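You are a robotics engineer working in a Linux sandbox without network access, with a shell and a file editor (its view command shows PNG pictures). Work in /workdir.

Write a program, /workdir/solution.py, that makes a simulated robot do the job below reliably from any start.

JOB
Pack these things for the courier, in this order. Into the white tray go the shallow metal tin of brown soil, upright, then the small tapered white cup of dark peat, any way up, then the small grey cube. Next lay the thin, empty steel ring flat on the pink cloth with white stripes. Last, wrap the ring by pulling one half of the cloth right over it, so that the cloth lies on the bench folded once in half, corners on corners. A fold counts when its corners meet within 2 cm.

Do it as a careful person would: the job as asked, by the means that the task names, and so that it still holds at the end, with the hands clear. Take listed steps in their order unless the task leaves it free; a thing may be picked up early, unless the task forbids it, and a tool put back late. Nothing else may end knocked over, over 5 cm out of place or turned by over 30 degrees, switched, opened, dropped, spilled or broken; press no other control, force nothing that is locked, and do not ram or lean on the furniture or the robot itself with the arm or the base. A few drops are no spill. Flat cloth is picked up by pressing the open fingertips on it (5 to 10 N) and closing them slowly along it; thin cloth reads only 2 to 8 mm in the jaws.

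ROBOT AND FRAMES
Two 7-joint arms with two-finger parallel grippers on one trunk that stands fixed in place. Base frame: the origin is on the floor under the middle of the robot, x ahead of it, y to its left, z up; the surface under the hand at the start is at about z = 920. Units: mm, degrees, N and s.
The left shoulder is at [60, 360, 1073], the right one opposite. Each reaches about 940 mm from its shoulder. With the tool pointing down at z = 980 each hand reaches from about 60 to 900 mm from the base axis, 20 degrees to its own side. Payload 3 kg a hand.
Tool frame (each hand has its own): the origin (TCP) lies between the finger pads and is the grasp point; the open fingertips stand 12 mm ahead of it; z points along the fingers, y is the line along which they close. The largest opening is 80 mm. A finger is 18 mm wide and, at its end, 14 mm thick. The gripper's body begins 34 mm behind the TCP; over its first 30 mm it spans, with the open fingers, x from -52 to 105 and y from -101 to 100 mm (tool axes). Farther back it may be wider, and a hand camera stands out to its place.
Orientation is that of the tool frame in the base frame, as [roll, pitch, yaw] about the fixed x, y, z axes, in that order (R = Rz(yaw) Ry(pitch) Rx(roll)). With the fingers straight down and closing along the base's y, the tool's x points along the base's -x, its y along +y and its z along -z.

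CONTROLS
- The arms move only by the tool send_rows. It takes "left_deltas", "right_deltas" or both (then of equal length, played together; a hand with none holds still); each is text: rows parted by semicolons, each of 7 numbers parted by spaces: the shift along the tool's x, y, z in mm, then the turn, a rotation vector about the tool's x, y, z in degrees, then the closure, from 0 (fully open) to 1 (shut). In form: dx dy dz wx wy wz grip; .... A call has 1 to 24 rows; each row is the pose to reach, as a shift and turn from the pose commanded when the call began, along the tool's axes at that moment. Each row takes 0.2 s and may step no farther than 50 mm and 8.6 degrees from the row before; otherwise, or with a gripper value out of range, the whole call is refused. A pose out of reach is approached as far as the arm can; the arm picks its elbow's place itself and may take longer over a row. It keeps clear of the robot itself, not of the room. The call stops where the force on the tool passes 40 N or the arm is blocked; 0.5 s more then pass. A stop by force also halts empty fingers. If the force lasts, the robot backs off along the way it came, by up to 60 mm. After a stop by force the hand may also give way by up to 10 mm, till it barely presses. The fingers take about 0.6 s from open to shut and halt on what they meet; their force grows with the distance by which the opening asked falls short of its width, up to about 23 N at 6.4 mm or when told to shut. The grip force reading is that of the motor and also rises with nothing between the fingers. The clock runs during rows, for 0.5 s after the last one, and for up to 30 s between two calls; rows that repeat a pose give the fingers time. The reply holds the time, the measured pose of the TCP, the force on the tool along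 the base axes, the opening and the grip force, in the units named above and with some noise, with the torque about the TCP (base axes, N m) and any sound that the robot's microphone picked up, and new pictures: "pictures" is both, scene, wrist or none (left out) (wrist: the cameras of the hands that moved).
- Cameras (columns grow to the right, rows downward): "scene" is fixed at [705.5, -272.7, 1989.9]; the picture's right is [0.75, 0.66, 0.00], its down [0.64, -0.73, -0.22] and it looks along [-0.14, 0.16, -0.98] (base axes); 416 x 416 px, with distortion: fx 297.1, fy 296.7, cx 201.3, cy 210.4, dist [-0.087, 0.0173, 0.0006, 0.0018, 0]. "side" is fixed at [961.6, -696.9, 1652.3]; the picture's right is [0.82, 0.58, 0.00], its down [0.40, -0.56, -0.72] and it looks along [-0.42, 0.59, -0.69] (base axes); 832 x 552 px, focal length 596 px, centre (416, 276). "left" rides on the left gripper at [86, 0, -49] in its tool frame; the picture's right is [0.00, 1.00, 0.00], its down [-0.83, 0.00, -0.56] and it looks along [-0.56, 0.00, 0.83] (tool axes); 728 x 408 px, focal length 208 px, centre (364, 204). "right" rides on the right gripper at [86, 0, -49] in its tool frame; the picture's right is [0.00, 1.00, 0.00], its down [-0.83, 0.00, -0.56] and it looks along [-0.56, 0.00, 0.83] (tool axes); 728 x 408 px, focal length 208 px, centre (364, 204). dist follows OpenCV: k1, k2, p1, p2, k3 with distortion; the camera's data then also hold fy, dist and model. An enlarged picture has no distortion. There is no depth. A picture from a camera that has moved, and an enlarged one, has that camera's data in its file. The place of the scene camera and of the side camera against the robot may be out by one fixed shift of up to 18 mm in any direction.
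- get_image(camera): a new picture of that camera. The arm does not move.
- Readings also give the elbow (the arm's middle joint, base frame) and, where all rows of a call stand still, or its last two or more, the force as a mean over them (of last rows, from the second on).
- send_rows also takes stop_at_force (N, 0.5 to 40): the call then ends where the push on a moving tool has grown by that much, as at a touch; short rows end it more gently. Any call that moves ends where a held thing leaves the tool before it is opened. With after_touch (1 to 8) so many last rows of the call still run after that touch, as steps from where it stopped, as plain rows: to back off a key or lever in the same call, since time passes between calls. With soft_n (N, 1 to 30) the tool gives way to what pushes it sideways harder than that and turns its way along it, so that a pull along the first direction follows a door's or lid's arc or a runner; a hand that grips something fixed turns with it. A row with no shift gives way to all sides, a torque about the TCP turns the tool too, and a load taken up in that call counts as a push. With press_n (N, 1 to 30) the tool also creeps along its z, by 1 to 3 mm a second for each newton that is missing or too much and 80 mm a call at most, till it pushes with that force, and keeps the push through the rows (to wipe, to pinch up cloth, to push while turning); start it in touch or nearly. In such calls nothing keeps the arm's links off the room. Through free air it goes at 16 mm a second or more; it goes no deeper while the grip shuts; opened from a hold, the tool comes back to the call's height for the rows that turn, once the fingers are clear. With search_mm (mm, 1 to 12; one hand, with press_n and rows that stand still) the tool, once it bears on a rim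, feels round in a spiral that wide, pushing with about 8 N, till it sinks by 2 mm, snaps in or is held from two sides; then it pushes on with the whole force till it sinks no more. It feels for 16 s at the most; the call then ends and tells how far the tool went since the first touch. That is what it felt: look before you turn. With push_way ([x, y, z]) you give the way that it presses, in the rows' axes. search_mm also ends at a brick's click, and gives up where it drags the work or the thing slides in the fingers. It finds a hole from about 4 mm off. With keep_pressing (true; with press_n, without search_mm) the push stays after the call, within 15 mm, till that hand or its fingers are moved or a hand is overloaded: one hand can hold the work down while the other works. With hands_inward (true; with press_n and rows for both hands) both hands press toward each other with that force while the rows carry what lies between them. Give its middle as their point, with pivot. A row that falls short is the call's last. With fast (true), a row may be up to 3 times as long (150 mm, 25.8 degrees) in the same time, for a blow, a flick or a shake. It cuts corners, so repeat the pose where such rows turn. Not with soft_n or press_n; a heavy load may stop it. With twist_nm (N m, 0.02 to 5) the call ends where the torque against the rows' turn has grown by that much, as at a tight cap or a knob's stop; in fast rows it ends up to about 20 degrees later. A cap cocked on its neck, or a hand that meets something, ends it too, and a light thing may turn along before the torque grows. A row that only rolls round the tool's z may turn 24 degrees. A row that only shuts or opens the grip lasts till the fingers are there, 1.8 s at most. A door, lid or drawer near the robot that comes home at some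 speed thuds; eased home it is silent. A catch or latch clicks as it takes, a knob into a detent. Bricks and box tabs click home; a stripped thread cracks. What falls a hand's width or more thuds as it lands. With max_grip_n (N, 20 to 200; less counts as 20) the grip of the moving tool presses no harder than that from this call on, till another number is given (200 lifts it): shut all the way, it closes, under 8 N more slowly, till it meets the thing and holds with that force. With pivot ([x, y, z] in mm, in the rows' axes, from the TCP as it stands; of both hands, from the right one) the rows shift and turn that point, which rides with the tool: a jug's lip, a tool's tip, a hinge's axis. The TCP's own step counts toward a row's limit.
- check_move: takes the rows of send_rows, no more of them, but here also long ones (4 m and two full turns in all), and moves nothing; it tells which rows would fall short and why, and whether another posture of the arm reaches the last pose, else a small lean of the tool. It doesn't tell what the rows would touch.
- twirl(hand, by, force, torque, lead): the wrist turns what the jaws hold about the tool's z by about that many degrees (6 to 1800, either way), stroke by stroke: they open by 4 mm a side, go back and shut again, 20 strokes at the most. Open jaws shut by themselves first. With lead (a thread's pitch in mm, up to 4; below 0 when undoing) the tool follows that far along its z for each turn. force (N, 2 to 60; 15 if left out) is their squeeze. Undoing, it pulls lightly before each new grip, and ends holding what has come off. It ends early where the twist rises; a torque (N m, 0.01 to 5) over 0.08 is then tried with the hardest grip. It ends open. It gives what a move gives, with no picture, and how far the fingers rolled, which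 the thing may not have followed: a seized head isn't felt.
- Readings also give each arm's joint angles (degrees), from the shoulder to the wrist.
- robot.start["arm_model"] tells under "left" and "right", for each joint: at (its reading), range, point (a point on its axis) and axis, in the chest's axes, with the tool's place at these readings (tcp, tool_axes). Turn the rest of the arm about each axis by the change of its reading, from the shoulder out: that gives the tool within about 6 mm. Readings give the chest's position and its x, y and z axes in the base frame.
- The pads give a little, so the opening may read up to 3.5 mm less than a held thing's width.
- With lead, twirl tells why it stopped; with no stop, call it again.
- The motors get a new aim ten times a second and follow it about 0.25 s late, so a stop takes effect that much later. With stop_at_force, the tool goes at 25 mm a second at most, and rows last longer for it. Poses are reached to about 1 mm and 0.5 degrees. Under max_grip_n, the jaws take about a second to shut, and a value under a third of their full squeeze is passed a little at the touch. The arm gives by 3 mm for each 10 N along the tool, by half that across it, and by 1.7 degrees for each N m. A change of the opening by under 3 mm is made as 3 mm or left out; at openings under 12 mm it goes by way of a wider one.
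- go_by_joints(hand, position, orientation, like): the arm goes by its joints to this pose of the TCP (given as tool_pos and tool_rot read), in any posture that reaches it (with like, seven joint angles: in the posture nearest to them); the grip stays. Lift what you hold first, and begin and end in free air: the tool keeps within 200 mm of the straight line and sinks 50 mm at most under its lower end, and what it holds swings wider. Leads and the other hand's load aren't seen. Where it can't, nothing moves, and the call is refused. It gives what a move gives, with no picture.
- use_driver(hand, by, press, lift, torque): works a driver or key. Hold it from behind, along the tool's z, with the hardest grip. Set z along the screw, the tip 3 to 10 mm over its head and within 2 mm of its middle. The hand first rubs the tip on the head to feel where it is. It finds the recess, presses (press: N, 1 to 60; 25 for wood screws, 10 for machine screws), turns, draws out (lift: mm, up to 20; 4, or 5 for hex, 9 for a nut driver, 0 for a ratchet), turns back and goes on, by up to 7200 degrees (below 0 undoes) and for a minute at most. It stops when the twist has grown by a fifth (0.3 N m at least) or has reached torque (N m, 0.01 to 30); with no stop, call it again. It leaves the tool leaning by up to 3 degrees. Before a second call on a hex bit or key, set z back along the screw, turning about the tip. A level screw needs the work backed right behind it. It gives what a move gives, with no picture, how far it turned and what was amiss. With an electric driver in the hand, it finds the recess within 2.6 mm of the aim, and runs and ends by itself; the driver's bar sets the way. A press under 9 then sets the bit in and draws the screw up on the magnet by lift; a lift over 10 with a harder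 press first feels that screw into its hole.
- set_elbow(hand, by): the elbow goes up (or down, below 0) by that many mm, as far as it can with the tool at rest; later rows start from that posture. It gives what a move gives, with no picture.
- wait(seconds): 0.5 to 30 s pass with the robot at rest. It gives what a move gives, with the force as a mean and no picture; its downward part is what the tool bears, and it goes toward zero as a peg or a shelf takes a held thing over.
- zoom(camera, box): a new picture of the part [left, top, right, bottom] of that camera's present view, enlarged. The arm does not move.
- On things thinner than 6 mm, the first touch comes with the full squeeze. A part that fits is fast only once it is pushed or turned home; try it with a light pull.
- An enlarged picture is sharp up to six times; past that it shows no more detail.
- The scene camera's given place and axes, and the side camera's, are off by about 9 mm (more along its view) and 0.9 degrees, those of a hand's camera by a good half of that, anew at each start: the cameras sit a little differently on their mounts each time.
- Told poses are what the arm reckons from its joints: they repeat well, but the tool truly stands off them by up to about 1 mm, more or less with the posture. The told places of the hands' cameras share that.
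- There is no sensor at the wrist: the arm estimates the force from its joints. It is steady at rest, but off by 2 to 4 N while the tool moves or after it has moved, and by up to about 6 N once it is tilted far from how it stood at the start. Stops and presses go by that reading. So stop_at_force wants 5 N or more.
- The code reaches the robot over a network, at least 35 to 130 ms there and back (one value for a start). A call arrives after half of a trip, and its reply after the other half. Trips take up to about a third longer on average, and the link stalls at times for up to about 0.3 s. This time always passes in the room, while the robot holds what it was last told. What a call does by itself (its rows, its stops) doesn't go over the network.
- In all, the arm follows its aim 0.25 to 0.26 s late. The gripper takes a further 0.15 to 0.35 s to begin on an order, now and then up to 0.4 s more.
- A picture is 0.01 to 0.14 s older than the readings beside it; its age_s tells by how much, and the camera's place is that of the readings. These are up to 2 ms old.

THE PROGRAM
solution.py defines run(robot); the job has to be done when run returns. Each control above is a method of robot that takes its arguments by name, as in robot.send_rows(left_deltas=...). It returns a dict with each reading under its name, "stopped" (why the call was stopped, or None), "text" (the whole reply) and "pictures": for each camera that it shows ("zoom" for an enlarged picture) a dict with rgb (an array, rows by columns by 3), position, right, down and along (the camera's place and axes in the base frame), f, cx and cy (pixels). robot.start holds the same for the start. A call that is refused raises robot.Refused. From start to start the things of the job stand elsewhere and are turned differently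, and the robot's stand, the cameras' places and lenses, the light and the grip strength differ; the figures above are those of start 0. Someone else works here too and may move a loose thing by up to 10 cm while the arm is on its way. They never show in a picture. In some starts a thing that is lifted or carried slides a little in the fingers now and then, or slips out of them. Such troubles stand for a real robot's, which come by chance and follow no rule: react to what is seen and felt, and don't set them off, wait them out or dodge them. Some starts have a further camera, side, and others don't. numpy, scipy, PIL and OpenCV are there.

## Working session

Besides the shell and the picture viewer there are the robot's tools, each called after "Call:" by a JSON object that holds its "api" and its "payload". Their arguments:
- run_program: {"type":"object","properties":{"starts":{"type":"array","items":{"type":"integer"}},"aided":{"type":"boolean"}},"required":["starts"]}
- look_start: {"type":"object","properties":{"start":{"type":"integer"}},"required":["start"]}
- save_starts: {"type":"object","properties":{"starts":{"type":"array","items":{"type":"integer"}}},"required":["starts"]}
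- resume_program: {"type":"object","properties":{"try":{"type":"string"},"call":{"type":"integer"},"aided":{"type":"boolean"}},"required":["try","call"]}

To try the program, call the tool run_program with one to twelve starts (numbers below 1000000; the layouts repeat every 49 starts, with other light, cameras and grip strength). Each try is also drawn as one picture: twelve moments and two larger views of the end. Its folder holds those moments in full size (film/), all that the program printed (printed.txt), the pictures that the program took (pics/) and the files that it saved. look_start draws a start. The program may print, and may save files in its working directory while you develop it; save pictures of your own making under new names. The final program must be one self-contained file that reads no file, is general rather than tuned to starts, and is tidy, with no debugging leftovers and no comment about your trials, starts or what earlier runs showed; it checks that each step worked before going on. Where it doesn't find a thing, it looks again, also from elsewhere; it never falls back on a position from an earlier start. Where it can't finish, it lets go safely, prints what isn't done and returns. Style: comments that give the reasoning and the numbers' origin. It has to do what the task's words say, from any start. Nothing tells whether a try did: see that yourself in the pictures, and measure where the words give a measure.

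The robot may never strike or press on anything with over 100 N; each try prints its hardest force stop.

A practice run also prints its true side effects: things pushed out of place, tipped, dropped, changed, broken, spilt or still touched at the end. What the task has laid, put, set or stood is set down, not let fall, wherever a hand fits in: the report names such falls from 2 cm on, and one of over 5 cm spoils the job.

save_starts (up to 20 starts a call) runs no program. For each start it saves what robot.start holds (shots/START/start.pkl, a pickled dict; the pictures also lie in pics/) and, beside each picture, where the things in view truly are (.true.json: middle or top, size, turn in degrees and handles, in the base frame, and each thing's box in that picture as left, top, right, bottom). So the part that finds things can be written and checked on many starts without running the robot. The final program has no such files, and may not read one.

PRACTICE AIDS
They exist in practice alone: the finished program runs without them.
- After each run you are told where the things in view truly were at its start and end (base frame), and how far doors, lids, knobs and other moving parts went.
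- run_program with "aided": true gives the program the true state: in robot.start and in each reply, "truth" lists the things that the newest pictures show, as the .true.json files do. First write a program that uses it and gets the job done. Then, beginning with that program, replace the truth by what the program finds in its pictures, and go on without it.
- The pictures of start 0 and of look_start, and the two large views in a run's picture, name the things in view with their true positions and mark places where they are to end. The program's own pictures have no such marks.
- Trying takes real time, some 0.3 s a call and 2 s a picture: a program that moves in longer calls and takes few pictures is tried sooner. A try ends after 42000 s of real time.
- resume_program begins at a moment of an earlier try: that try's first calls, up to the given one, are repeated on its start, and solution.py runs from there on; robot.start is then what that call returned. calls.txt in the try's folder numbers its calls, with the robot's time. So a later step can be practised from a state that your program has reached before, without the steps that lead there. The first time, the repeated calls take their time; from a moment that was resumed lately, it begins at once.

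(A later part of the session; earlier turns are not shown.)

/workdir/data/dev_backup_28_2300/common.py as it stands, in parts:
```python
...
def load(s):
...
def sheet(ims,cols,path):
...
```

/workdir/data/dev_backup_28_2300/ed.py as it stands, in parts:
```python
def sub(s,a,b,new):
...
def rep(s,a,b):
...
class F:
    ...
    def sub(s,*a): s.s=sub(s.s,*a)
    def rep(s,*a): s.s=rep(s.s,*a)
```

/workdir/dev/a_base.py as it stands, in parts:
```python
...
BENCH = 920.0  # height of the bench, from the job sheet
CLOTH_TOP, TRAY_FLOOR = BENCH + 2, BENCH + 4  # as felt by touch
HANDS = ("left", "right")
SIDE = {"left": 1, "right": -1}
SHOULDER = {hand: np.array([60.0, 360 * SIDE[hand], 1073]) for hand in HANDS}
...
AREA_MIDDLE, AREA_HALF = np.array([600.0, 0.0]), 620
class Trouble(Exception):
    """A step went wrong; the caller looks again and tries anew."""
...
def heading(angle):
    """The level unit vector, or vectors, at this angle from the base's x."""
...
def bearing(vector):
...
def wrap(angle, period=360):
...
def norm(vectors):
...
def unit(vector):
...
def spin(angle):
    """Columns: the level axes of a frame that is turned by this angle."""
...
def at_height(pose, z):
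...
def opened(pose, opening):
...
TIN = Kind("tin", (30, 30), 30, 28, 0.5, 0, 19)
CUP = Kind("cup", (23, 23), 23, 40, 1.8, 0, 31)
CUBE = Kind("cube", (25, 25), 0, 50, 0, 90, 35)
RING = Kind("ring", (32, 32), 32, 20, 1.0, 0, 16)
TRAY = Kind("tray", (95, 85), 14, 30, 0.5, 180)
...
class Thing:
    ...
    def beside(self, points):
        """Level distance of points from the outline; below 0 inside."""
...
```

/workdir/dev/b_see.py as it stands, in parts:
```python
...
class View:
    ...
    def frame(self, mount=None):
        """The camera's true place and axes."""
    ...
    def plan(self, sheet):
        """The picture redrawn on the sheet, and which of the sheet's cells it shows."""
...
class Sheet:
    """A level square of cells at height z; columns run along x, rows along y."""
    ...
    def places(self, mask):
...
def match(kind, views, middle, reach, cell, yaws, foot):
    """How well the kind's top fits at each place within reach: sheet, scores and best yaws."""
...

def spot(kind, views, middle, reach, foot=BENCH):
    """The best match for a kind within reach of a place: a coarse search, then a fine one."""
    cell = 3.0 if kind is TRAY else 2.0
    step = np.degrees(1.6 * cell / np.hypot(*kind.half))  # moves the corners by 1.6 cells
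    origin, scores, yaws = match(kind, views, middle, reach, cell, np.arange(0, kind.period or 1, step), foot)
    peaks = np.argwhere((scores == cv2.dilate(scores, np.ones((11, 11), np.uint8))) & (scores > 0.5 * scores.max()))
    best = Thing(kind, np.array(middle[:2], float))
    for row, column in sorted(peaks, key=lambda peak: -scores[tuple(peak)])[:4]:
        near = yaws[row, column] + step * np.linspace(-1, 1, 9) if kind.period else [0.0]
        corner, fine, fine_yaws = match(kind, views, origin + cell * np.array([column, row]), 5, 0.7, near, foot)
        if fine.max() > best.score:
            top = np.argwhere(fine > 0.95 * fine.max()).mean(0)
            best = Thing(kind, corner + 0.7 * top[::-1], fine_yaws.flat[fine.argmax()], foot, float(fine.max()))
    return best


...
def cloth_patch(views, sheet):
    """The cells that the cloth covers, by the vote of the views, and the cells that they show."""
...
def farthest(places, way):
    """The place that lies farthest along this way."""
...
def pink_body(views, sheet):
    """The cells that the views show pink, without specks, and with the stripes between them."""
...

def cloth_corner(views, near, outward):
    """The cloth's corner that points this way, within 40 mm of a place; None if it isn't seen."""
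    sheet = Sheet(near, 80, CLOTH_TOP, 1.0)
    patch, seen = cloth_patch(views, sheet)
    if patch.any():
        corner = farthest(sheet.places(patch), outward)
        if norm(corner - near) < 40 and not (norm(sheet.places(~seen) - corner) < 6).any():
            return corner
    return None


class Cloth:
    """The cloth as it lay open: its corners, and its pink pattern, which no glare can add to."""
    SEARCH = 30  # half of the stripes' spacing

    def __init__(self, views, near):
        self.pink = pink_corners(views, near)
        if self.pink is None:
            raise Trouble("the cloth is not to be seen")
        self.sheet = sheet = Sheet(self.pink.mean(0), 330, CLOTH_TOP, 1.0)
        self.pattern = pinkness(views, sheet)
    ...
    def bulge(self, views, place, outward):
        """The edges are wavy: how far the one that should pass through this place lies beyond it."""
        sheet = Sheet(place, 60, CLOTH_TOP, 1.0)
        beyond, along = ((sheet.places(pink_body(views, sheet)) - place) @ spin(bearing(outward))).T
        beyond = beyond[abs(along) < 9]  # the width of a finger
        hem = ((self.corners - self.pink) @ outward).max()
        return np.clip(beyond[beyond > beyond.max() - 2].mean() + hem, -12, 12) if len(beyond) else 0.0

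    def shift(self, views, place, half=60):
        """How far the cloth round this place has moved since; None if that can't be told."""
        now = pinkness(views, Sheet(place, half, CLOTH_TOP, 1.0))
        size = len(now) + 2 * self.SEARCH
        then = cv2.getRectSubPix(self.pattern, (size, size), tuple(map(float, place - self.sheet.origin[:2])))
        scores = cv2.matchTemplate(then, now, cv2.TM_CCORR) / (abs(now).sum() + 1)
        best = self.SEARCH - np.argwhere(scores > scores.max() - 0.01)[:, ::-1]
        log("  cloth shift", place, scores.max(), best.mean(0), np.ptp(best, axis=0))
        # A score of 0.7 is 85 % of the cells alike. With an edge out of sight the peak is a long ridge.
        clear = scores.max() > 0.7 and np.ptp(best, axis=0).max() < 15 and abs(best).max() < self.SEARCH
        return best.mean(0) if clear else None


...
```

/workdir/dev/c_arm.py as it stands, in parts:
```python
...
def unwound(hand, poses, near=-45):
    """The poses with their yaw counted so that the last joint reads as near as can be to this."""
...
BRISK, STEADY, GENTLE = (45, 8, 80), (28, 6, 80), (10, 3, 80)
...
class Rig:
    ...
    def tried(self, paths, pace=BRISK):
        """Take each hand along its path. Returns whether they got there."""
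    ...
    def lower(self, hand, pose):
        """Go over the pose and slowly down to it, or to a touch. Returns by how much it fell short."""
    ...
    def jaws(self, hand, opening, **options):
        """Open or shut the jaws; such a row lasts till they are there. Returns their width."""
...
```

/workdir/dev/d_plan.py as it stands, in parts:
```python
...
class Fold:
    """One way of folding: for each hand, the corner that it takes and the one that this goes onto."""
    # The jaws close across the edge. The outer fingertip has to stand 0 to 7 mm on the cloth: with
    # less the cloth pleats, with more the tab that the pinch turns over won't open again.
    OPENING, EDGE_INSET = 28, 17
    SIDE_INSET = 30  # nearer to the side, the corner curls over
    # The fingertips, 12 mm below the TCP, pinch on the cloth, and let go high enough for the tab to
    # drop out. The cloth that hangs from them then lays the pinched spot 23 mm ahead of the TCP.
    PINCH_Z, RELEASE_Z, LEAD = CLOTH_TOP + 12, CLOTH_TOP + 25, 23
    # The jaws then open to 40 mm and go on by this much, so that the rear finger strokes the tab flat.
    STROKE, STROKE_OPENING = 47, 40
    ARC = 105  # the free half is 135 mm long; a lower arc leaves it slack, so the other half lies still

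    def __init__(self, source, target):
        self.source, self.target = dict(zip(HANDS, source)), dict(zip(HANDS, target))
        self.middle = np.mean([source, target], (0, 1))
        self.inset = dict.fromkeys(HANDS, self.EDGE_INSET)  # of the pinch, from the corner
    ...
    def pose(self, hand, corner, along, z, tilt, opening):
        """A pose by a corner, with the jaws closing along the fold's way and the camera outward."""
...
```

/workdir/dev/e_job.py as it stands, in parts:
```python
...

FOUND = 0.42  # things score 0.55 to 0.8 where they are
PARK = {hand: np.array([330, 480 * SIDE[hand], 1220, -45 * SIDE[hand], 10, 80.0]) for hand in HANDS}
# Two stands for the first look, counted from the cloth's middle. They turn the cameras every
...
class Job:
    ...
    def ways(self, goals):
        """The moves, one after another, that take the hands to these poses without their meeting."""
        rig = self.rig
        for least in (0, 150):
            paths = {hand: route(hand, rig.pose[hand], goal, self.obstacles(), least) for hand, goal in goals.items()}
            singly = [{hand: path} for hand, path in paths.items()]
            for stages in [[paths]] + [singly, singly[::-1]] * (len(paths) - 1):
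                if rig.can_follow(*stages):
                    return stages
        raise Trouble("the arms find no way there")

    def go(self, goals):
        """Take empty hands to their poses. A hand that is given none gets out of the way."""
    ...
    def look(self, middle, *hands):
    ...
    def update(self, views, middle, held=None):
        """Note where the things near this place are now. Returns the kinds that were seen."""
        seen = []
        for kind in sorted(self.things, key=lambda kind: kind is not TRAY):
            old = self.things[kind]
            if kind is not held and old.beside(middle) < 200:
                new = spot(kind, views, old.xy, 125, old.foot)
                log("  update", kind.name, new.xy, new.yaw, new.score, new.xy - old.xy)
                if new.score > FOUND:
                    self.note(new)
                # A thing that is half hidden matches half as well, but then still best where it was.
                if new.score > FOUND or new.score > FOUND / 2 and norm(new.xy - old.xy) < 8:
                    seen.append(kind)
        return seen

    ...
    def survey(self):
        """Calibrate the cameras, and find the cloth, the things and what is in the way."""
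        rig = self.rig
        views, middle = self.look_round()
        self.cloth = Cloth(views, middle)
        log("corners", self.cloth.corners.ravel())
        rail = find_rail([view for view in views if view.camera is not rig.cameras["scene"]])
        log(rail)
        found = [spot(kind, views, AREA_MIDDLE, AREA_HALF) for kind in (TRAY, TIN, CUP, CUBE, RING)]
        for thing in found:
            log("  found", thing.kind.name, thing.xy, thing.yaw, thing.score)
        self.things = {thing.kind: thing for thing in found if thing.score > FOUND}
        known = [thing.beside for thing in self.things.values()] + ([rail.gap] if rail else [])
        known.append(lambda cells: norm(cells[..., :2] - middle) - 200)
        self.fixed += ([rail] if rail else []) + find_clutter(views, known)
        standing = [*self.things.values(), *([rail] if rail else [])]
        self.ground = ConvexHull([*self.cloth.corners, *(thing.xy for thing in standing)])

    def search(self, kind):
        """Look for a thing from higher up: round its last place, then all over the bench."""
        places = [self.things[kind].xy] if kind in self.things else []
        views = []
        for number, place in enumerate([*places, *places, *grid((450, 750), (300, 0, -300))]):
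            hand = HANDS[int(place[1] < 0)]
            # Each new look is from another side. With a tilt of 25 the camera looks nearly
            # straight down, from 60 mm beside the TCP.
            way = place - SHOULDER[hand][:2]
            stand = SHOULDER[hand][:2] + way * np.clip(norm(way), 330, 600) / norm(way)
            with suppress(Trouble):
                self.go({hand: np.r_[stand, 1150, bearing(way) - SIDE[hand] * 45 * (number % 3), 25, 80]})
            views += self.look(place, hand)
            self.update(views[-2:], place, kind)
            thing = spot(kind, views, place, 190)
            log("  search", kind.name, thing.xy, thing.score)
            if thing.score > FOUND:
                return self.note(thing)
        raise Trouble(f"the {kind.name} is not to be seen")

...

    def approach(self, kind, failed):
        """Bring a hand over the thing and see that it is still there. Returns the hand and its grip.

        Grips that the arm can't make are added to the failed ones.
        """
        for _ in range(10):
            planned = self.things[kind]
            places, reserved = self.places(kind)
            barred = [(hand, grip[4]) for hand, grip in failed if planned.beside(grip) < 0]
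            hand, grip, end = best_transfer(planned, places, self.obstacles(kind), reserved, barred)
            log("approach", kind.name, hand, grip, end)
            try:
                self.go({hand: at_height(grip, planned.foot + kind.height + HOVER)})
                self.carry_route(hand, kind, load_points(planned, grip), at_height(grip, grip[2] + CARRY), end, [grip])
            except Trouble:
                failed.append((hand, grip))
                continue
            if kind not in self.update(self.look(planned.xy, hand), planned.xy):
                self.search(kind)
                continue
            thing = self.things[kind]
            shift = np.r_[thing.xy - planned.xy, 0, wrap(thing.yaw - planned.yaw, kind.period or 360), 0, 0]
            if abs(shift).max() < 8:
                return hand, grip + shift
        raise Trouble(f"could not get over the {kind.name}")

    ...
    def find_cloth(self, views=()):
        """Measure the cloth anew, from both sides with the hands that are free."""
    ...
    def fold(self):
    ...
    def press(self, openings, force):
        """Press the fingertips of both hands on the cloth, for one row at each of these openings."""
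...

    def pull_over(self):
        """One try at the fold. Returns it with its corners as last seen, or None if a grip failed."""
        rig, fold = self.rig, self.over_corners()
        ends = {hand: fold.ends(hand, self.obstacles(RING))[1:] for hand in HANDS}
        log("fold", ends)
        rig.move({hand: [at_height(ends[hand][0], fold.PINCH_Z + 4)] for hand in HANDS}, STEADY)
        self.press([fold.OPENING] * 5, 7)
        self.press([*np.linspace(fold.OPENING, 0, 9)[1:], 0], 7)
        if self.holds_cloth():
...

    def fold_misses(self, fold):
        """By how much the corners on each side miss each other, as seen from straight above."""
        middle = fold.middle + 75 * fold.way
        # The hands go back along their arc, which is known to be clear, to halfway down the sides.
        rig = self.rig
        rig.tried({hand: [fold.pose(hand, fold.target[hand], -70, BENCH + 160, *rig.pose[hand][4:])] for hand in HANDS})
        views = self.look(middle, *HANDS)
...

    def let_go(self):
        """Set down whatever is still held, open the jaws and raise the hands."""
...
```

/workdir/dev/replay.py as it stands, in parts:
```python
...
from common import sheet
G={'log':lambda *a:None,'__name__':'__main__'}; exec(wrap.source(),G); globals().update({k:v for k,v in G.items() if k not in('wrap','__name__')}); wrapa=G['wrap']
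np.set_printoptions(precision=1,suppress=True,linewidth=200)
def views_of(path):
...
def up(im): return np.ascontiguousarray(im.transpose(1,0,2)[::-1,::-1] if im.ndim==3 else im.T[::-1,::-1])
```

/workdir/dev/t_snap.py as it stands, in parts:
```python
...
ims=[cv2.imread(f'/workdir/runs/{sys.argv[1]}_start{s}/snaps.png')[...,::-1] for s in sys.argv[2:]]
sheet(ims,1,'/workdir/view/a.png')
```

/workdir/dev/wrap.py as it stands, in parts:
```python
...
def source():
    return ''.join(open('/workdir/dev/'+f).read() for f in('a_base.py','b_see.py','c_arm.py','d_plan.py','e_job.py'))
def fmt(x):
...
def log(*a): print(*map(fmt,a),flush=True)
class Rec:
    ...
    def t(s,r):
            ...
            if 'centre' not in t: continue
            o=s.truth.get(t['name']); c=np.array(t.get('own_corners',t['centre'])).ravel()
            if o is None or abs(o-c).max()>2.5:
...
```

```bash
cd /workdir/dev; python rep.py 020 | grep -v "checks failed 0" | grep -v insets | cut -c1-130; tail -12 ../runs/020_start72/log.txt | cut -c1-200
```

```text
== 101 (layout 3) done 6 calls 101 ['wall 1072.89 cpu 18.57']
    short 46.40
    Trying again: the ring slipped out of the fingers.
      over -4.11 outline [ 3.1 -4.5]
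      over -16.80 outline [-0.9  0.6]
    TRUE MISS [(([ 4., -7.,  3.]), (8.6)), (([-6.,  8.,  4.]), (10.8))]
== 11 (layout 11) done 6 calls 127 ['wall 1469.55 cpu 27.44']
    Trying again: a move was cut short (stopped in row 7 (left hand): the held thing left the tool; the commanded pose is now the 
      over -6.75 outline [0.9 0.8]
      over -6.80 outline [-0.6 -0.7]
    TRUE MISS [(([ 4., -1.,  4.]), (5.7)), (([  2., -13.,  -3.]), (13.5))]
== 137 (layout 39) done 6 calls 98 ['wall 1248.89 cpu 19.86']
      over -5.03 outline [-0.9  0.7]
      over -2.76 outline [0.8 1.8]
    TRUE MISS [(([-9.,  4., -4.]), (10.6)), (([ 3., -5., -8.]), (9.9))]
== 21 (layout 21) done 6 calls 108 ['wall 1332.58 cpu 23.52']
      over -11.67 outline [0.1 0.8]
      over -5.60 outline [-0.9  3.5]
    TRUE MISS [(([-11.,   5.,  -4.]), (12.7)), (([ 1., -5., -7.]), (8.7))]
== 27 (layout 27) done 6 calls 102 ['wall 1186.55 cpu 23.38']
    short 3.20
      over -11.41 outline [-1.9 -0.3]
      over -11.09 outline [1.1 0.2]
    TRUE MISS [(([-13.,   6.,  -4.]), (14.9)), (([-1., -6., -8.]), (10.0))]
== 35 (layout 35) done 6 calls 98 ['wall 1153.61 cpu 20.23']
      over -8.17 outline [-1.8 -2.2]
      over -8.88 outline [0.9 0.3]
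    TRUE MISS [(([ 1., 11., -3.]), (11.4)), (([ -6.,   1., -12.]), (13.5))]
== 4 (layout 4) done 6 calls 97 ['wall 1207.02 cpu 20.19']
      over -3.70 outline [-1.1  0. ]
      over -10.55 outline [-0.5  0.2]
    TRUE MISS [(([ 9.,  6., 15.]), (18.5)), (([  1., -14.,  -7.]), (15.7))]
== 58 (layout 9) done 6 calls 112 ['wall 1243.95 cpu 23.66']
      over -13.11 outline [-0.9  0.8]
      over -11.70 outline [ 1.4 -0. ]
    TRUE MISS [(([-15.,   7., -11.]), (19.9)), (([ -3.,  -5., -13.]), (14.2))]
== 64 (layout 15) done 5 calls 105 ['wall 1161.89 cpu 20.91']
      over -5.04 outline [ 1.2 -1.6]
      over -24.29 outline [-0.1  0.2]
    Not done: the fold over the ring. Reason: the cloth's corners miss each other by 24 mm.
    TRUE MISS [(([ 2., -1., 10.]), (10.2)), (([-2., 12.,  5.]), (13.2))]
== 72 (layout 23) done 4 calls 67 ['wall 531.39 cpu 18.27']
    Not done: the ring onto the cloth; the fold over the ring. Reason: no hand has the room and the reach for the ring.
    TRUE MISS [(([  2., 302.,   0.]), (302.0)), (([  -2., -303.,    0.]), (303.0))]
== 73 (layout 24) done 6 calls 96 ['wall 1113.21 cpu 19.47']
      over -9.23 outline [-0.9  0.7]
      over -8.10 outline [1.  0.2]
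    TRUE MISS [(([-11.,   7.,  -5.]), (14.0)), (([-1., -5., -9.]), (10.3))]
== 87 (layout 38) done 6 calls 99 ['wall 1207.22 cpu 21.68']
      over -7.46 outline [-0.1  0.1]
      over -11.76 outline [ 0.4 -0.7]
    TRUE MISS [(([6., 0., 6.]), (8.5)), (([  1., -12.,  -3.]), (12.4))]
Done: the cube into the tray.
fold option -0.01 [-1.  0.]
    #61 check every row is in reach
approach ring right [871.6 -11.5 939.3 190.   40.   80. ] [ 514.5 -117.1  940.3  190.    40.    74. ]
    #62 check every row is in reach
    #63 t87.7 rows 22 l [ 331.2  481.  1222.4] F[ 0.  0. -1.] w80.1 g0 r [871.1 -10.8 985.1] F[-1.  0. -1.] w80.1 g0 
      TRUTH specimen ring [933.   4. 930.] yaw -142.0 tilt 0
    #64 check every row is in reach
  update ring [933.4   3.7] 0.00 0.84 [61.8 15.2]
Not done: the ring onto the cloth; the fold over the ring. Reason: no hand has the room and the reach for the ring.
    #67 t89.5 rows 4 r [ 871.3  -10.9 1090.8] F[ 1. -1. -1.] w80.1 g0 
wall 531.39 cpu 18.27
```

```bash
cd /workdir/dev
cat > t_fin.py <<'EOF'
import sys
from replay import *
import replay
def final(run,s):
    C,V=views_of(f'/workdir/data/runs/{run}_{s}.pkl')
    K=np.array([t['own_corners'] for c in C for t in c[2].get('truth',[]) if 'own_corners' in t][-1])
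    n=sorted(V)[-3:]
    return C,[V[i] for i in n],K
if __name__=='__main__':
    ims=[]
    for s in sys.argv[2:]:
        C,V,K=final(sys.argv[1],s)
        low=np.argsort(K[:,2])[:2]; low=low[np.argsort(-K[low,1])]
        for v,i in zip(V,low):
            sh=Sheet(K[i],45,924,0.45); im=v.plan(sh)[0].copy()
            for k in K:
                p,fr=v.frame(); q=p[:2]+(k[:2]-p[:2])*(924-p[2])/(k[2]-p[2])
                c=((q-sh.origin[:2])/sh.cell).round().astype(int); cv2.circle(im,tuple(map(int,c)),5,(0,255,0) if k[2]>922 else (0,200,255),1)
            im=up(im); cv2.putText(im,s,(3,14),0,0.5,(255,255,0),1); ims.append(im)
    sheet(ims,6,'/workdir/view/a.png')
EOF
python t_fin.py 020 64 101 27 21 58 73 4 11 35
```

```text
(no output)
```

View /workdir/view/a.png

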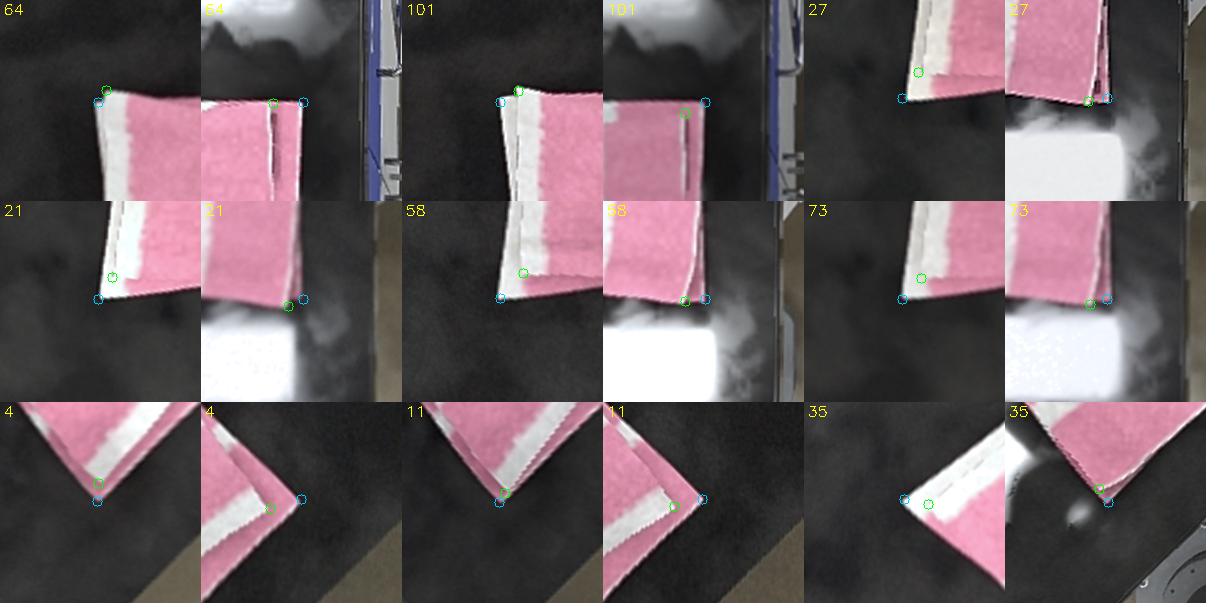

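```bash
cd /workdir/dev; cat > t_fin2.py <<'EOF'
import sys
from t_fin import *
R=[]
for s in sys.argv[2:]:
    C,V,K=final(sys.argv[1],s)
    K0=np.array([t['own_corners'] for t in C[0][2]['truth'] if 'own_corners' in t][0])
    low=np.argsort(K[:,2])[:2]; low=low[np.argsort(-K[low,1])]; top=[min([j for j in range(4) if j not in low],key=lambda j:norm(K[j]-K[i])) for i in low]
    way=unit((K0[low]-K0[top]).sum(0)[:2]); left=heading(bearing(way)+90); left*=np.sign(left@(K[low[0]]-K[low[1]])[:2])
    ring=[t['centre'] for c in C for t in c[2].get('truth',[]) if t['name']=='specimen ring'][-1]
    line=s.rjust(4)+' ring score %.2f'%spot(RING,V,np.array(ring[:2]),60).score
    for h,i,j in zip(HANDS,low,top):
        out=SIDE[h]*left; t=K[i,:2]
        row=[(K[j]-K[i])[:2]@way]
        for z in (CLOTH_TOP,CLOTH_TOP+6):
            sh=Sheet(t-145*way-40*out,70,z,1.0); P=sh.places(pink_body(V,sh))-t
            a,b=P@way,P@out; a=a[(b<-15)&(b>-55)]
            row.append(303-2*-np.percentile(a,0.5))
        R.append(row); line+=' | %5.1f %5.1f %5.1f'%tuple(row)
    print(line)
R=np.array(R); print((R[:,1:]-R[:,:1]).mean(0),(R[:,1:]-R[:,:1]).std(0))
EOF
python t_fin2.py 020 64 101 27 21 58 73 4 11 35 87 137
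```

```text
  64 ring score 0.19 |   2.0   6.2  10.7 |  -2.3  -2.4   2.1
 101 ring score 0.18 |   4.2  10.5  14.7 |  -6.2  -5.8   0.2
  27 ring score 0.20 | -13.2  -9.5  -5.1 |  -0.8   4.2   9.5
  21 ring score 0.20 | -11.1 -13.1  -9.0 |   1.1  -0.3   4.2
  58 ring score 0.21 | -15.2 -15.0 -11.0 |  -2.9   0.3   5.6
  73 ring score 0.21 | -11.2 -15.0  -9.0 |  -0.9  -0.2   3.7
   4 ring score 0.15 | -10.6   1.5   6.1 |  -9.1  -4.1   1.4
  11 ring score 0.17 |  -2.1   3.0   7.3 |  -7.7  -4.1   0.3
  35 ring score 0.19 |  -7.3  -6.0  -0.5 |  -4.9   1.2   6.5
  87 ring score 0.14 |  -4.3  11.8  16.1 |  -7.7  -2.7   1.5
 137 ring score 0.21 |  -9.1  -3.6   1.5 |   3.1   3.8   8.1
[3.5 8.2] [4.4 4.3]
```

```bash
cd /workdir/runs; grep -v check 020_start101/log.txt | grep -B9 -A12 "^short 46" | cut -c1-190; grep -v check 020_start11/log.txt | grep -B4 -A8 "left the tool; the comman$" | cut -c1-150; for d in 020_*; do python - $d <<'EOF'
import sys,re
L=open(sys.argv[1]+'/log.txt').read().split('\n')
for l in L:
    m=re.match(r'  update (\w+) \[(.*?)\] \S+ (\S+) \[(.*?)\]',l)
    if m:
        d=[float(x) for x in m[4].split()]
        if float(m[3])>0.42 and (d[0]**2+d[1]**2)**.5>6: print(sys.argv[1],l)
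EOF
done
```

```text
    #68 t89.8 rows 1 r [ 710.5 -220.9  935.9] F[-0. -1. -0.] w58.7 g19 
width 58.70
    #69 t91.6 rows 6 r [ 710.1 -220.5  981.1] F[-1. -0. -1.] w58.7 g18 
      TRUTH specimen ring [ 711. -220.  975.] yaw -102.0 tilt 0
put [ 549.6 -169.2  937.    10.     0.    74. ]
    #71 t94.3 rows 10 r [ 549.8 -168.6  982.4] F[-1.  1. -1.] w52.1 g0 
      TRUTH specimen ring [ 548. -176.  931.] yaw -102.0 tilt 0
  cloth shift [ 507.6 -168.3] 0.94 [-0.5  0. ] [3 0]
    #74 t95.0 rows 11 r [ 549.9 -168.7  982.4] F[-1.  1. -1.] w28.7 g0 stopped in row 1 (right hand): the held thing left the tool; the comma
short 46.40
Trying again: the ring slipped out of the fingers.
    #75 t95.9 rows 2 r [ 549.6 -168.8  994.8] F[-0. -1. -0.] w0.0 g12 
    #76 t97.2 rows 1 r [ 549.8 -169.   995. ] F[-1.  0. -1.] w79.9 g0 
    #77 t98.0 rows 1 r [ 549.8 -168.9  995.1] F[-1. -0. -1.] w79.9 g0 
    #79 t99.8 rows 6 r [ 550.2 -169.5 1149.8] F[-1. -0. -1.] w79.9 g0 
  search ring [ 547.1 -177.4] 0.56
Done: the ring onto the cloth.
    #83 t104.0 rows 16 l [ 374.4  -45.1 1009.9] F[-1.  1.  0.] w28.1 g0 r [ 370.5 -282.7 1010.2] F[0. 0. 0.] w28.4 g0 
  update ring [ 550.  -176.5] 0.00 0.56 [2.9 0.9]
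  cloth shift [ 507.6 -168.3] 0.95 [ 0.  -0.2] [4 1]
insets {'left': np.float64(18.532278674473385), 'right': np.float64(18.174576228586673)}
fold {'left': (array([376.3, -44.8, 934. , -91.2,   0. ,  28. ]), array([621.1, -50.1, 947. , -91.2,   0. ,  28. ])), 'right': (array([ 372.5, -283.5,  934. ,   88.8,    0. ,   28. ]), array
width 59.50
    #17 t25.1 rows 6 l [752.7 369.7 984. ] F[ 1. -0. -0.] w59.5 g31 
      TRUTH wet soil tin [756. 365. 978.] yaw 118.0 tilt 1
put [780.5  42.7 943.   45.  -20.   70. ]
    #19 t28.1 rows 13 l [ 695.8  294.1 1019. ] F[ 1. -1.  2.] w9.0 g0 stopped in row 7 (left hand): the held thing left the tool; the comman
      TRUTH wet soil tin [719. 325. 934.] yaw 132.0 tilt 0
Trying again: a move was cut short (stopped in row 7 (left hand): the held thing left the tool; the commanded pose is now the measured one).
    #20 t28.9 rows 1 l [ 695.9  294.6 1018.9] F[ 0. -1.  3.] w0.0 g23 
    #21 t30.3 rows 1 l [ 695.6  294.  1018.9] F[ 0. -0.  2.] w76.2 g0 
    #22 t31.1 rows 1 l [ 695.6  293.9 1019. ] F[0. 0. 3.] w76.2 g0 
    #24 t33.9 rows 10 l [ 656.8  298.5 1150.4] F[-0. -1.  1.] w79.9 g0 
  update tray [817.1  62.3] 134.84 0.71 [0.1 0.1]
  update cube [713.9 267.9] 0.00 0.65 [0.4 0.3]
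020_start21   update tin [570.6  49. ] 0.00 0.82 [52.5 21.1]
020_start21   update tray [539.8  68.6] 74.97 0.62 [ 1.4 11.3]
020_start21   update tin [571.8  47.9] 0.00 0.68 [ 23.6 -52.8]
020_start21   update cup [509.1  28.1] 0.00 0.62 [ 11.3 -27.1]
020_start27   update cup [455.1 -15.6] 0.00 0.74 [88.9 -1.8]
020_start64   update cup [372.7  77.9] 0.00 0.44 [108.5 -56.6]
020_start72   update ring [933.4   3.7] 0.00 0.84 [61.8 15.2]
```

```bash
cd /workdir/runs; grep -v check 020_start21/log.txt | sed -n '12,85p' | grep -v "rows [16] " | cut -c1-120; grep -v check 020_start64/log.txt | grep -B9 -A9 "108.5 -56.6" | cut -c1-120
```

```text
Rail(xy=array([420.8, 354.8]), yaw=np.float64(0.2392349366571853))
  found tray [539.5  67.4] 74.97 0.57
  found tin [378.7 262.6] 0.00 0.68
  found cup [372.2  44. ] 0.00 0.67
  found cube [368.4 371.8] 60.93 0.67
  found ring [ 847.6 -150.5] 0.00 0.67
Done: finding the things.
approach tin left [373.5 259.6 939.   30.  -15.   76. ] [ 574.6   45.5  943.  -195.   -15.    70. ]
    #11 t16.2 rows 11 l [373.7 259.8 993.7] F[1. 1. 1.] w76.0 g0 r [ 330.  -479.3 1218.6] F[ 0. -1. -2.] w80.0 g0 
  update tray [539.5  68.6] 74.97 0.65 [0.  1.3]
  update tin [379.5 262.6] 0.00 0.79 [ 0.8 -0. ]
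  update cup [370.7  47.4] 0.00 0.79 [-1.5  3.4]
  update cube [368.4 370.5] 59.64 0.47 [ 0.  -1.3]
    #15 t20.1 rows 12 l [374.2 259.2 938.7] F[1. 1. 0.] w76.0 g0 
width 59.40
      TRUTH wet soil tin [376. 261. 980.] yaw -157.0 tilt 1
put [ 574.6   46.7  943.  -195.   -15.    70. ]
    #19 t28.9 rows 22 l [471.4 118.6 984.4] F[ 2.  1. -1.] w59.4 g35 
      TRUTH wet soil tin [472. 115. 980.] yaw 97.0 tilt 1
    #20 t33.6 rows 21 l [574.8  46.9 983.9] F[-0. -1. -2.] w59.4 g35 
      TRUTH wet soil tin [571.  47. 979.] yaw -21.0 tilt 0
  update tray [551.5  66.2] 75.51 0.30 [12.  -2.4]
  update cup [374.3   4.6] 0.00 0.23 [  3.5 -42.8]
    #24 t39.8 rows 22 l [460.8 126.  982.8] F[ 2.  0. -1.] w59.4 g34 
      TRUTH wet soil tin [462. 123. 978.] yaw 108.0 tilt 0
    #25 t44.5 rows 21 l [373.8 259.1 979.5] F[ 2.  0. -1.] w59.4 g34 
      TRUTH wet soil tin [377. 261. 975.] yaw -157.0 tilt 0
  update tray [539.3  68.7] 74.97 0.71 [-0.1  0.1]
  update cup [370.7  47.4] 0.00 0.77 [-0. -0.]
put [ 574.5   46.9  943.  -195.   -15.    70. ]
    #29 t50.5 rows 22 l [471.8 118.2 982. ] F[ 1.  0. -1.] w59.4 g35 
      TRUTH wet soil tin [473. 115. 978.] yaw 97.0 tilt 0
    #30 t55.3 rows 21 l [574.2  46.1 983.1] F[-1. -2. -3.] w59.4 g35 
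      TRUTH wet soil tin [570.  47. 979.] yaw -22.0 tilt 1
  update tray [553.1  70. ] 74.97 0.29 [13.8  1.3]
  update cup [374.5   4.3] 0.00 0.21 [  3.8 -43.1]
    #33 t59.0 rows 10 l [574.1  47.4 942.3] F[-0. -1.  0.] w59.4 g35 
      TRUTH wet soil tin [571.  48. 938.] yaw -22.0 tilt 0
short 0.30
  update tray [538.4  57.3] 165.04 0.42 [ -0.9 -11.4]
  update tin [570.6  49. ] 0.00 0.82 [52.5 21.1]
  update cup [370.6  46.9] 0.00 0.49 [-0.1 -0.4]
Done: the tin into the tray.
approach cup left [370.6  46.9 951.  -40.    0.   62. ] [503.5  24.4 955.   50.    0.   56. ]
    #39 t68.5 rows 22 l [ 370.    47.3 1004.9] F[-0. -0.  0.] w61.4 g0 
  update tray [539.8  68.6] 74.97 0.62 [ 1.4 11.3]
  update tin [571.8  47.9] 0.00 0.68 [ 23.6 -52.8]
  update cup [373.5  44.9] 0.00 0.71 [ 2.8 -2.1]
    #43 t72.4 rows 12 l [373.4  44.2 950.8] F[ 1. -0. -1.] w61.4 g0 
width 43.60
      TRUTH peat crucible [371.  47. 985.] yaw 150.0 tilt 1
put [501.7  52.6 955.  -25.    0.   56. ]
    #47 t78.8 rows 10 l [502.1  52.7 995.4] F[-0.  0. -1.] w43.6 g35 
      TRUTH peat crucible [498.  54. 985.] yaw 165.0 tilt 0
  update tray [540.3  68.8] 75.51 0.56 [0.5 0.2]
  update tin [571.4  47.9] 0.00 0.53 [-1.1 -0.5]
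    #50 t82.3 rows 10 l [501.7  52.4 954.7] F[ 1. -0.  1.] w43.4 g35 stopped in row 10 (left hand): the force on the too
      TRUTH peat crucible [498.  54. 944.] yaw 165.0 tilt 0
short 0.70
  update tray [539.4  69.2] 75.51 0.53 [-0.9  0.5]
  update tin [573.8  47.6] 0.00 0.63 [ 3.3 -0.8]
  update cup [501.2  53.4] 0.00 0.81 [0.4 0.3]
Done: the cup into the tray.
approach cube left [354.8 376.9 955.  -25.4   0.   70.4] [ 535.3  127.6  959.  -115.4    0.    60. ]
    #56 t91.1 rows 16 l [ 355.2  377.2 1015.3] F[ 0. -0.  1.] w70.5 g0 
  update cube [369.5 370. ] 60.93 0.67 [ 1.2 -0.4]
  found tin [385.7  74.8] 0.00 0.65
  found cup [264.3 134.5] 0.00 0.68
  found cube [276.  252.3] 27.23 0.61
  found ring [ 722.7 -165.8] 0.00 0.74
Done: finding the things.
approach tin left [385.7  74.8 939.    0.    0.   76. ] [519.9 179.4 943.  -60.    0.   70. ]
    #11 t17.6 rows 12 l [383.9  73.7 992.9] F[-1. -1. -0.] w76.1 g0 r [ 330.8 -480.2 1218.5] F[-0.  1.  0.] w79.9 g0 
  update tray [524.1 214.9] 13.48 0.73 [0.4 0. ]
  update tin [385.   72.8] 0.00 0.82 [-0.7 -2. ]
  update cup [372.7  77.9] 0.00 0.44 [108.5 -56.6]
  update cube [393.7 178.6] 59.64 0.13 [117.7 -73.8]
    #15 t22.0 rows 12 l [385.3  73.5 939.2] F[-1. -1.  0.] w76.1 g0 
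    #16 t23.7 rows 1 l [385.4  73.5 939.2] F[-1. -1.  0.] w60.0 g35 
width 60.00
    #17 t25.6 rows 6 l [384.9  71.7 984.2] F[-1. -0. -2.] w60.0 g35 
      TRUTH wet soil tin [387.  72. 979.] yaw 179.0 tilt 0
put [520.3 179.4 943.  -60.    0.   70. ]
    #19 t30.0 rows 16 l [520.4 180.1 984.7] F[-1. -1. -2.] w60.0 g35 
      TRUTH wet soil tin [521. 178. 980.] yaw 119.0 tilt 0
```

```bash
cd /workdir/runs; grep -v check 020_start21/log.txt | grep -B12 -A2 "11.3 -27.1" | cut -c1-130 | grep -v "rows [16] "; python - <<'EOF'
import glob,re,numpy as np,collections
np.set_printoptions(precision=2,linewidth=200)
S=collections.defaultdict(list)
for f in glob.glob('02*/log.txt')+glob.glob('018*/log.txt'):
  for l in open(f):
    m=re.match(r'  update (\w+) \[(.*?)\] \S+ (\S+) \[(.*?)\]',l)
    if m:
        d=np.hypot(*[float(x) for x in m[4].split()]); S[m[1],bool(d>8)].append(float(m[3]))
    m=re.match(r'  found (\w+) \[(.*?)\] \S+ (\S+)',l)
    if m: S[m[1],'survey'].append(float(m[3]))
for k in sorted(S,key=str): print(k,len(S[k]),np.percentile(S[k],[0,5,25,50,100]) if k[1]!=True else np.sort(S[k]))
EOF
```

```text
  update tray [539.3  68.7] 75.51 0.63 [-0.1 -0.6]
  update tin [571.7  48. ] 0.00 0.61 [-2.  1.]
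  update cup [498.4  54.5] 0.00 0.74 [-2.7  1.6]
    #68 t109.2 rows 10 l [535.2 127.6 960.4] F[1. 1. 2.] w50.2 g32 
      TRUTH test mortar cube [530. 116. 950.] yaw -115.0 tilt 2
short 2.40
      TRUTH peat crucible [506.  36. 944.] yaw 165.0 tilt 0
      TRUTH peat crucible [511.  26. 944.] yaw 165.0 tilt 0
  update tray [538.9  69. ] 74.97 0.65 [-0.4  0.4]
  update tin [571.8  46.7] 0.00 0.65 [ 0.7 -1.3]
  update cup [509.1  28.1] 0.00 0.62 [ 11.3 -27.1]
  update cube [530.6 116.1] 64.82 0.51 [1.6 1.6]
Done: the cube into the tray.
('cube', 'survey') 16 [0.59 0.6  0.68 0.7  0.74]
('cube', False) 73 [0.15 0.44 0.53 0.62 0.78]
('cube', True) 25 [0.06 0.08 0.09 0.11 0.13 0.15 0.17 0.19 0.2  0.26 0.27 0.28 0.3  0.3  0.31 0.31 0.31 0.31 0.32 0.32 0.32 0.32 0.33 0.33 0.34]
('cup', 'survey') 16 [0.65 0.65 0.67 0.68 0.71]
('cup', False) 93 [0.27 0.51 0.71 0.75 0.83]
('cup', True) 32 [0.15 0.19 0.19 0.19 0.2  0.2  0.2  0.21 0.22 0.22 0.23 0.23 0.24 0.24 0.25 0.25 0.26 0.26 0.28 0.29 0.33 0.33 0.33 0.36 0.37 0.38 0.4  0.44 0.5  0.59 0.62 0.74]
('ring', 'survey') 16 [0.67 0.68 0.71 0.72 0.75]
('ring', False) 59 [0.46 0.5  0.59 0.8  0.87]
('ring', True) 1 [0.84]
('tin', 'survey') 16 [0.57 0.59 0.64 0.66 0.71]
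('tin', False) 122 [0.   0.41 0.62 0.68 0.86]
('tin', True) 9 [0.   0.   0.   0.   0.01 0.05 0.11 0.68 0.82]
('tray', 'survey') 16 [0.54 0.54 0.57 0.57 0.67]
('tray', False) 167 [0.11 0.29 0.48 0.57 0.75]
('tray', True) 14 [0.06 0.06 0.21 0.23 0.26 0.27 0.28 0.29 0.3  0.32 0.32 0.33 0.42 0.62]
```

```bash
cd /workdir/runs; grep -A9 "#68 t109" 020_start21/log.txt | cut -c1-150; grep -h "update cup.* 0.5[09] \[" 02*/log.txt 018*/log.txt | awk '{ if (1) print }' | cut -c1-100 | tail -5; cd ../dev; python - <<'EOF'
import pickle,cv2,numpy as np
from common import sheet
C=pickle.load(open('/workdir/data/runs/020_21.pkl','rb'))
ims=[]
for n in range(64,74):
    name,k,r=C[n]
    if name=='get_image': ims.append(r['pictures'][k['camera']]['rgb'][:330,130:600])
    if name=='zoom': ims.append(cv2.resize(r['pictures']['zoom']['rgb'],(330,330)))
sheet(ims,2,'/workdir/view/a.png')
EOF
```

```text
    #68 t109.2 rows 10 l [535.2 127.6 960.4] F[1. 1. 2.] w50.2 g32 
      TRUTH test mortar cube [530. 116. 950.] yaw -115.0 tilt 2
short 2.40
    #69 t110.8 rows 1 l [535.  127.6 960.4] F[1. 0. 0.] w60.2 g0 
    #70 t112.5 rows 6 l [ 534.5  127.4 1022.8] F[ 0.  1. -1.] w60.2 g0 
      TRUTH peat crucible [506.  36. 944.] yaw 165.0 tilt 0
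      TRUTH peat crucible [511.  26. 944.] yaw 165.0 tilt 0
  update tray [538.9  69. ] 74.97 0.65 [-0.4  0.4]
  update tin [571.8  46.7] 0.00 0.65 [ 0.7 -1.3]
  update cup [509.1  28.1] 0.00 0.62 [ 11.3 -27.1]
  update cup [502.4 163.3] 0.00 0.50 [-67.6  37. ]
  update cup [569.  126.2] 0.00 0.59 [ 67.3 -37.6]
```

View /workdir/view/a.png

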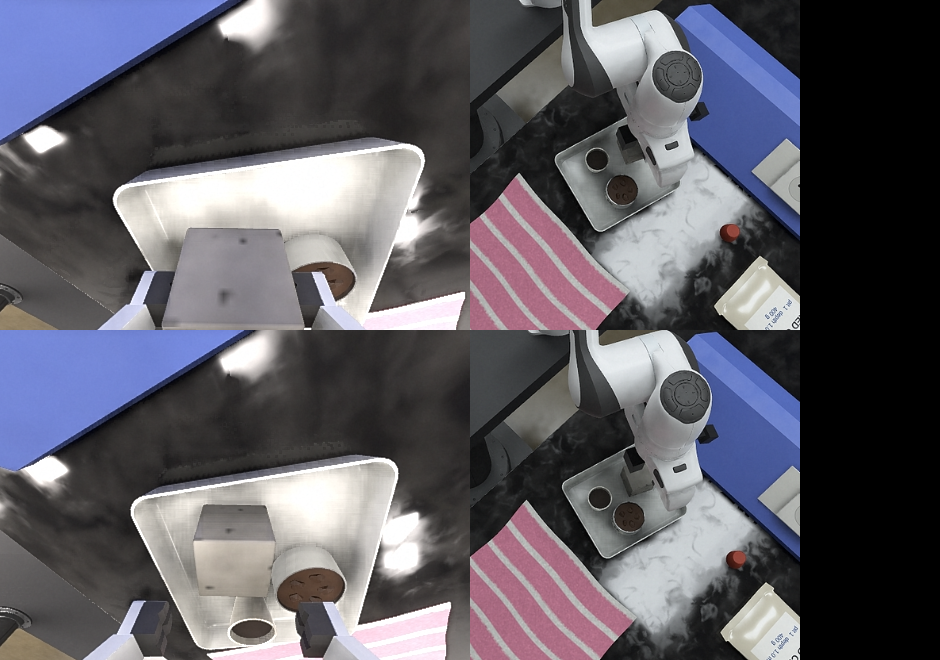

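```bash
cd /workdir/dev; cat > /tmp/e2.py <<'EOF'
import sys; sys.path.insert(0,'/workdir/dev')
from ed import F
with F('b_see.py') as f:
    f.rep('''def spot(kind, views, middle, reach, foot=BENCH):
    """The best match for a kind within reach of a place: a coarse search, then a fine one."""
''','''def spot(kind, views, middle, reach, others, foot=BENCH):
    """The best match for a kind near a place and apart from the others: coarsely, then finely."""
''')
    f.rep('''    peaks = np.argwhere((scores ==''','''    places = origin + cell * np.indices(scores.shape).T
    for other in others:
        if TRAY not in (kind, other.kind) and other.kind.name != kind.name:
            scores[other.beside(places) < kind.half[0] - 10] = 0
    peaks = np.argwhere((scores ==''')
    f.rep('''match(kind, views, origin + cell * np.array([column, row]), 5, 0.7, near, foot)''','''match(kind, views, places[row, column], 5, 0.7, near, foot)''')
    f.sub('''def cloth_corner(''','''class Cloth:''','''def cloth_corner(views, near, outward):
    """The cloth's corner that points this way, within 40 mm of a place; None if it isn't seen."""
    sheet = Sheet(near, 80, CLOTH_TOP, 1.0)
    patch, seen = cloth_patch(views, sheet)
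    if patch.any():
        corner = farthest(sheet.places(patch), outward)
        if norm(corner - near) < 40 and not (norm(sheet.places(~seen) - corner) < 6).any():
            return corner
    return None


def pink_reach(views, place, way, width):
    """How far the pink reaches beyond a place, along a strip of this width; None if there is none."""
    sheet = Sheet(place, 70, CLOTH_TOP, 1.0)
    beyond, aside = ((sheet.places(pink_body(views, sheet)) - place) @ spin(bearing(way))).T
    beyond = beyond[abs(aside) < width / 2]
    return beyond[beyond > beyond.max() - 2].mean() if len(beyond) else None


''')
    f.sub('''        sheet = Sheet(place, 60, CLOTH_TOP, 1.0)
        beyond, along''','''    def shift(''','''        reach = pink_reach(views, place, outward, 18)  # the width of a finger
        hem = ((self.corners - self.pink) @ outward).max()
        return 0.0 if reach is None else np.clip(reach + hem, -12, 12)

''')
with F('d_plan.py') as f:
    f.rep('''pinched spot 23 mm ahead''','''pinched spot 18 mm ahead''')
    f.rep('''CLOTH_TOP + 25, 23''','''CLOTH_TOP + 25, 18''')
with F('e_job.py') as f:
    f.rep('''FOUND = 0.42  # things score 0.55 to 0.8 where they are
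''','''FOUND = 0.47  # things in plain view score 0.5 to 0.85 where they are, and up to 0.4 elsewhere
''')
    f.rep('''                new = spot(kind, views, old.xy, 125, old.foot)
''','''                others = [thing for thing in self.things.values() if thing.kind is not held]
                new = spot(kind, views, old.xy, 125, others, old.foot)
''')
    f.rep('''                if new.score > FOUND or new.score > FOUND / 2 and''','''                if new.score > FOUND or new.score > 0.2 and''')
    f.rep('''        found = [spot(kind, views, AREA_MIDDLE, AREA_HALF) for kind in (TRAY, TIN, CUP, CUBE, RING)]
        for thing in found:
            log("  found", thing.kind.name, thing.xy, thing.yaw, thing.score)
        self.things = {thing.kind: thing for thing in found if thing.score > FOUND}
''','''        for kind in (TRAY, TIN, CUBE, RING, CUP):  # the cup, as the easiest to mistake, comes last
            thing = spot(kind, views, AREA_MIDDLE, AREA_HALF, self.things.values())
            log("  found", thing.kind.name, thing.xy, thing.yaw, thing.score)
            if thing.score > FOUND:
                self.things[kind] = thing
''')
    f.rep('''spot(kind, views, place, 190)''','''spot(kind, views, place, 190, self.things.values())''')
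    f.rep('''            planned = self.things[kind]
            places, reserved''','''            if kind is RING and self.drew_ring_nearer():
                continue
            planned = self.things[kind]
            places, reserved''')
    f.rep('''    def approach(self, kind, failed):''','''    def drew_ring_nearer(self):
        """If the ring lies too far off to be gripped, hook a fingertip into it and draw it nearer."""
        rig, ring = self.rig, self.things[RING]
        hand = min(HANDS, key=lambda hand: norm(ring.xy - SHOULDER[hand][:2]))
        way = ring.xy - SHOULDER[hand][:2]
        if norm(way) < 905:
            return False
        # By the arm's model, a tilt of 50 gives the longest reach that keeps the hand off the bench:
        # 930 mm. The tips' lower edge, 15 mm under the TCP, then dips 8 mm in behind the near wall.
        place = SHOULDER[hand][:2] + min(norm(way) - 18, 928) * unit(way)
        hook = unwound(hand, np.r_[place, BENCH + RING.height + 7, bearing(way) + 180, 50, 0])
        self.go({hand: at_height(hook, hook[2] + 30)})
        rig.lower(hand, hook)
        drawn = rig.pose[hand] - np.r_[60 * unit(way), 0, 0, 0, 0]
        rig.tried({hand: [drawn, opened(at_height(drawn, BENCH + 70), 0)]}, GENTLE)
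        rig.jaws(hand, 80)
        if RING not in self.update(self.look(ring.xy, hand), ring.xy):
            self.search(RING)
        return True

    def approach(self, kind, failed):''')
    f.sub('''        rig = self.rig
        start = {hand: rig.pose[hand].copy() for hand in HANDS}
''','''    def pull_over(''','''        rig, wide = self.rig, fold.STROKE_OPENING
        start = {hand: rig.pose[hand].copy() for hand in HANDS}

        def move(pace, *points):
            rig.move({hand: [np.r_[pose[:2] + along * (fold.way + VARIANT * 0.15 * SIDE[hand] * fold.left), fold.PINCH_Z + up, pose[3:5], wide]
                             for along, up in points] for hand, pose in start.items()}, pace)

        # The rear fingertip goes from 20 mm behind the TCP onto the bend, 6 mm over the lower layer.
        move((10, 3, 12), (0, fold.RELEASE_Z - fold.PINCH_Z))
        move((14, 3, 30), (0, 6), (fold.STROKE, 6))
        self.press([wide] * 4, 7)
        move((20, 3, 30), (fold.STROKE, 66))

''')
    f.sub('''    def fold_misses(self, fold):''','''    def let_go(''','''    def check_fold(self, fold):
        """Measure by how much the corners on each side miss each other, and see that the ring is hidden."""
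        # The hands go back along their arc, which is known to be clear, to halfway down the sides.
        rig = self.rig
        rig.tried({hand: [fold.pose(hand, fold.target[hand], -70, BENCH + 160, *rig.pose[hand][4:])] for hand in HANDS})
        views = self.look(fold.middle + 75 * fold.way, *HANDS)
        for hand in HANDS:
            outward, target = SIDE[hand] * fold.left, fold.target[hand]
            corner = cloth_corner(views, target, outward + fold.way)
            beyond = pink_reach(views, target - 150 * fold.way - 35 * outward, -fold.way, 40)
            if corner is None or beyond is None:
                raise Trouble(f"the fold is not to be seen on the {hand}")
            # A top corner that falls short hides in the outline, but the crease gives it away: of
            # the side's length, what isn't in the lower layer or the bend (4 mm) is in the upper.
            over = self.cloth.side - 4 - 2 * (150 + beyond)
            log("  over", over, "outline", corner - target)
            miss = max(norm(corner - target), abs(over))
            if miss > 20:
                raise Trouble(f"the cloth's corners on the {hand} miss each other by {miss:.0f} mm")
        if spot(RING, views, self.things[RING].xy, 125, []).score > FOUND:
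            raise Trouble("the ring is not covered")

    def wrap_ring(self):
        for _ in range(4):
            if fold := self.pull_over():
                return self.check_fold(fold)
            print("Trying again: a hand lost the cloth.")
            self.find_cloth()
        raise Trouble("the fingers would not hold the cloth")

''')
EOF
python /tmp/e2.py; python wrap.py
python - <<'EOF'
import pickle
C=pickle.load(open('/workdir/data/runs/020_72.pkl','rb'))
print([t for t in C[0][2]['truth'] if t['name'] in('wet soil tin','peat crucible')])
print([(i,c[0]) for i,c in enumerate(C)][60:])
EOF
sed -n '60,70p' ../runs/020_start72/calls.txt | cut -c1-100
cat > ../solution.py <<'EOF'
import sys; sys.path.insert(0,'/workdir/dev')
import wrap
def run(robot):
    wrap.go(robot, replay=('/workdir/data/runs/020_72.pkl', 66))
EOF
```

```text
frozen
[{'name': 'wet soil tin', 'centre': [418.0, 194.0, 934.0], 'size': [60.0, 60.0, 28.0], 'yaw': -175.0, 'tilt': 0, 'foot_top_z': [920.0, 948.0]}, {'name': 'peat crucible', 'centre': [413.0, 81.0, 940.0], 'size': [46.0, 44.0, 40.0], 'yaw': -48.0, 'tilt': 0, 'foot_top_z': [920.0, 960.0]}]
[(60, 'zoom'), (61, 'check_move'), (62, 'check_move'), (63, 'send_rows'), (64, 'check_move'), (65, 'get_image'), (66, 'zoom'), (67, 'send_rows')]
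60 81.1 s zoom
61 82.3 s check_move
62 82.6 s check_move
63 87.7 s send_rows
64 87.8 s check_move
65 87.9 s get_image
66 88.0 s zoom
67 89.5 s send_rows
```

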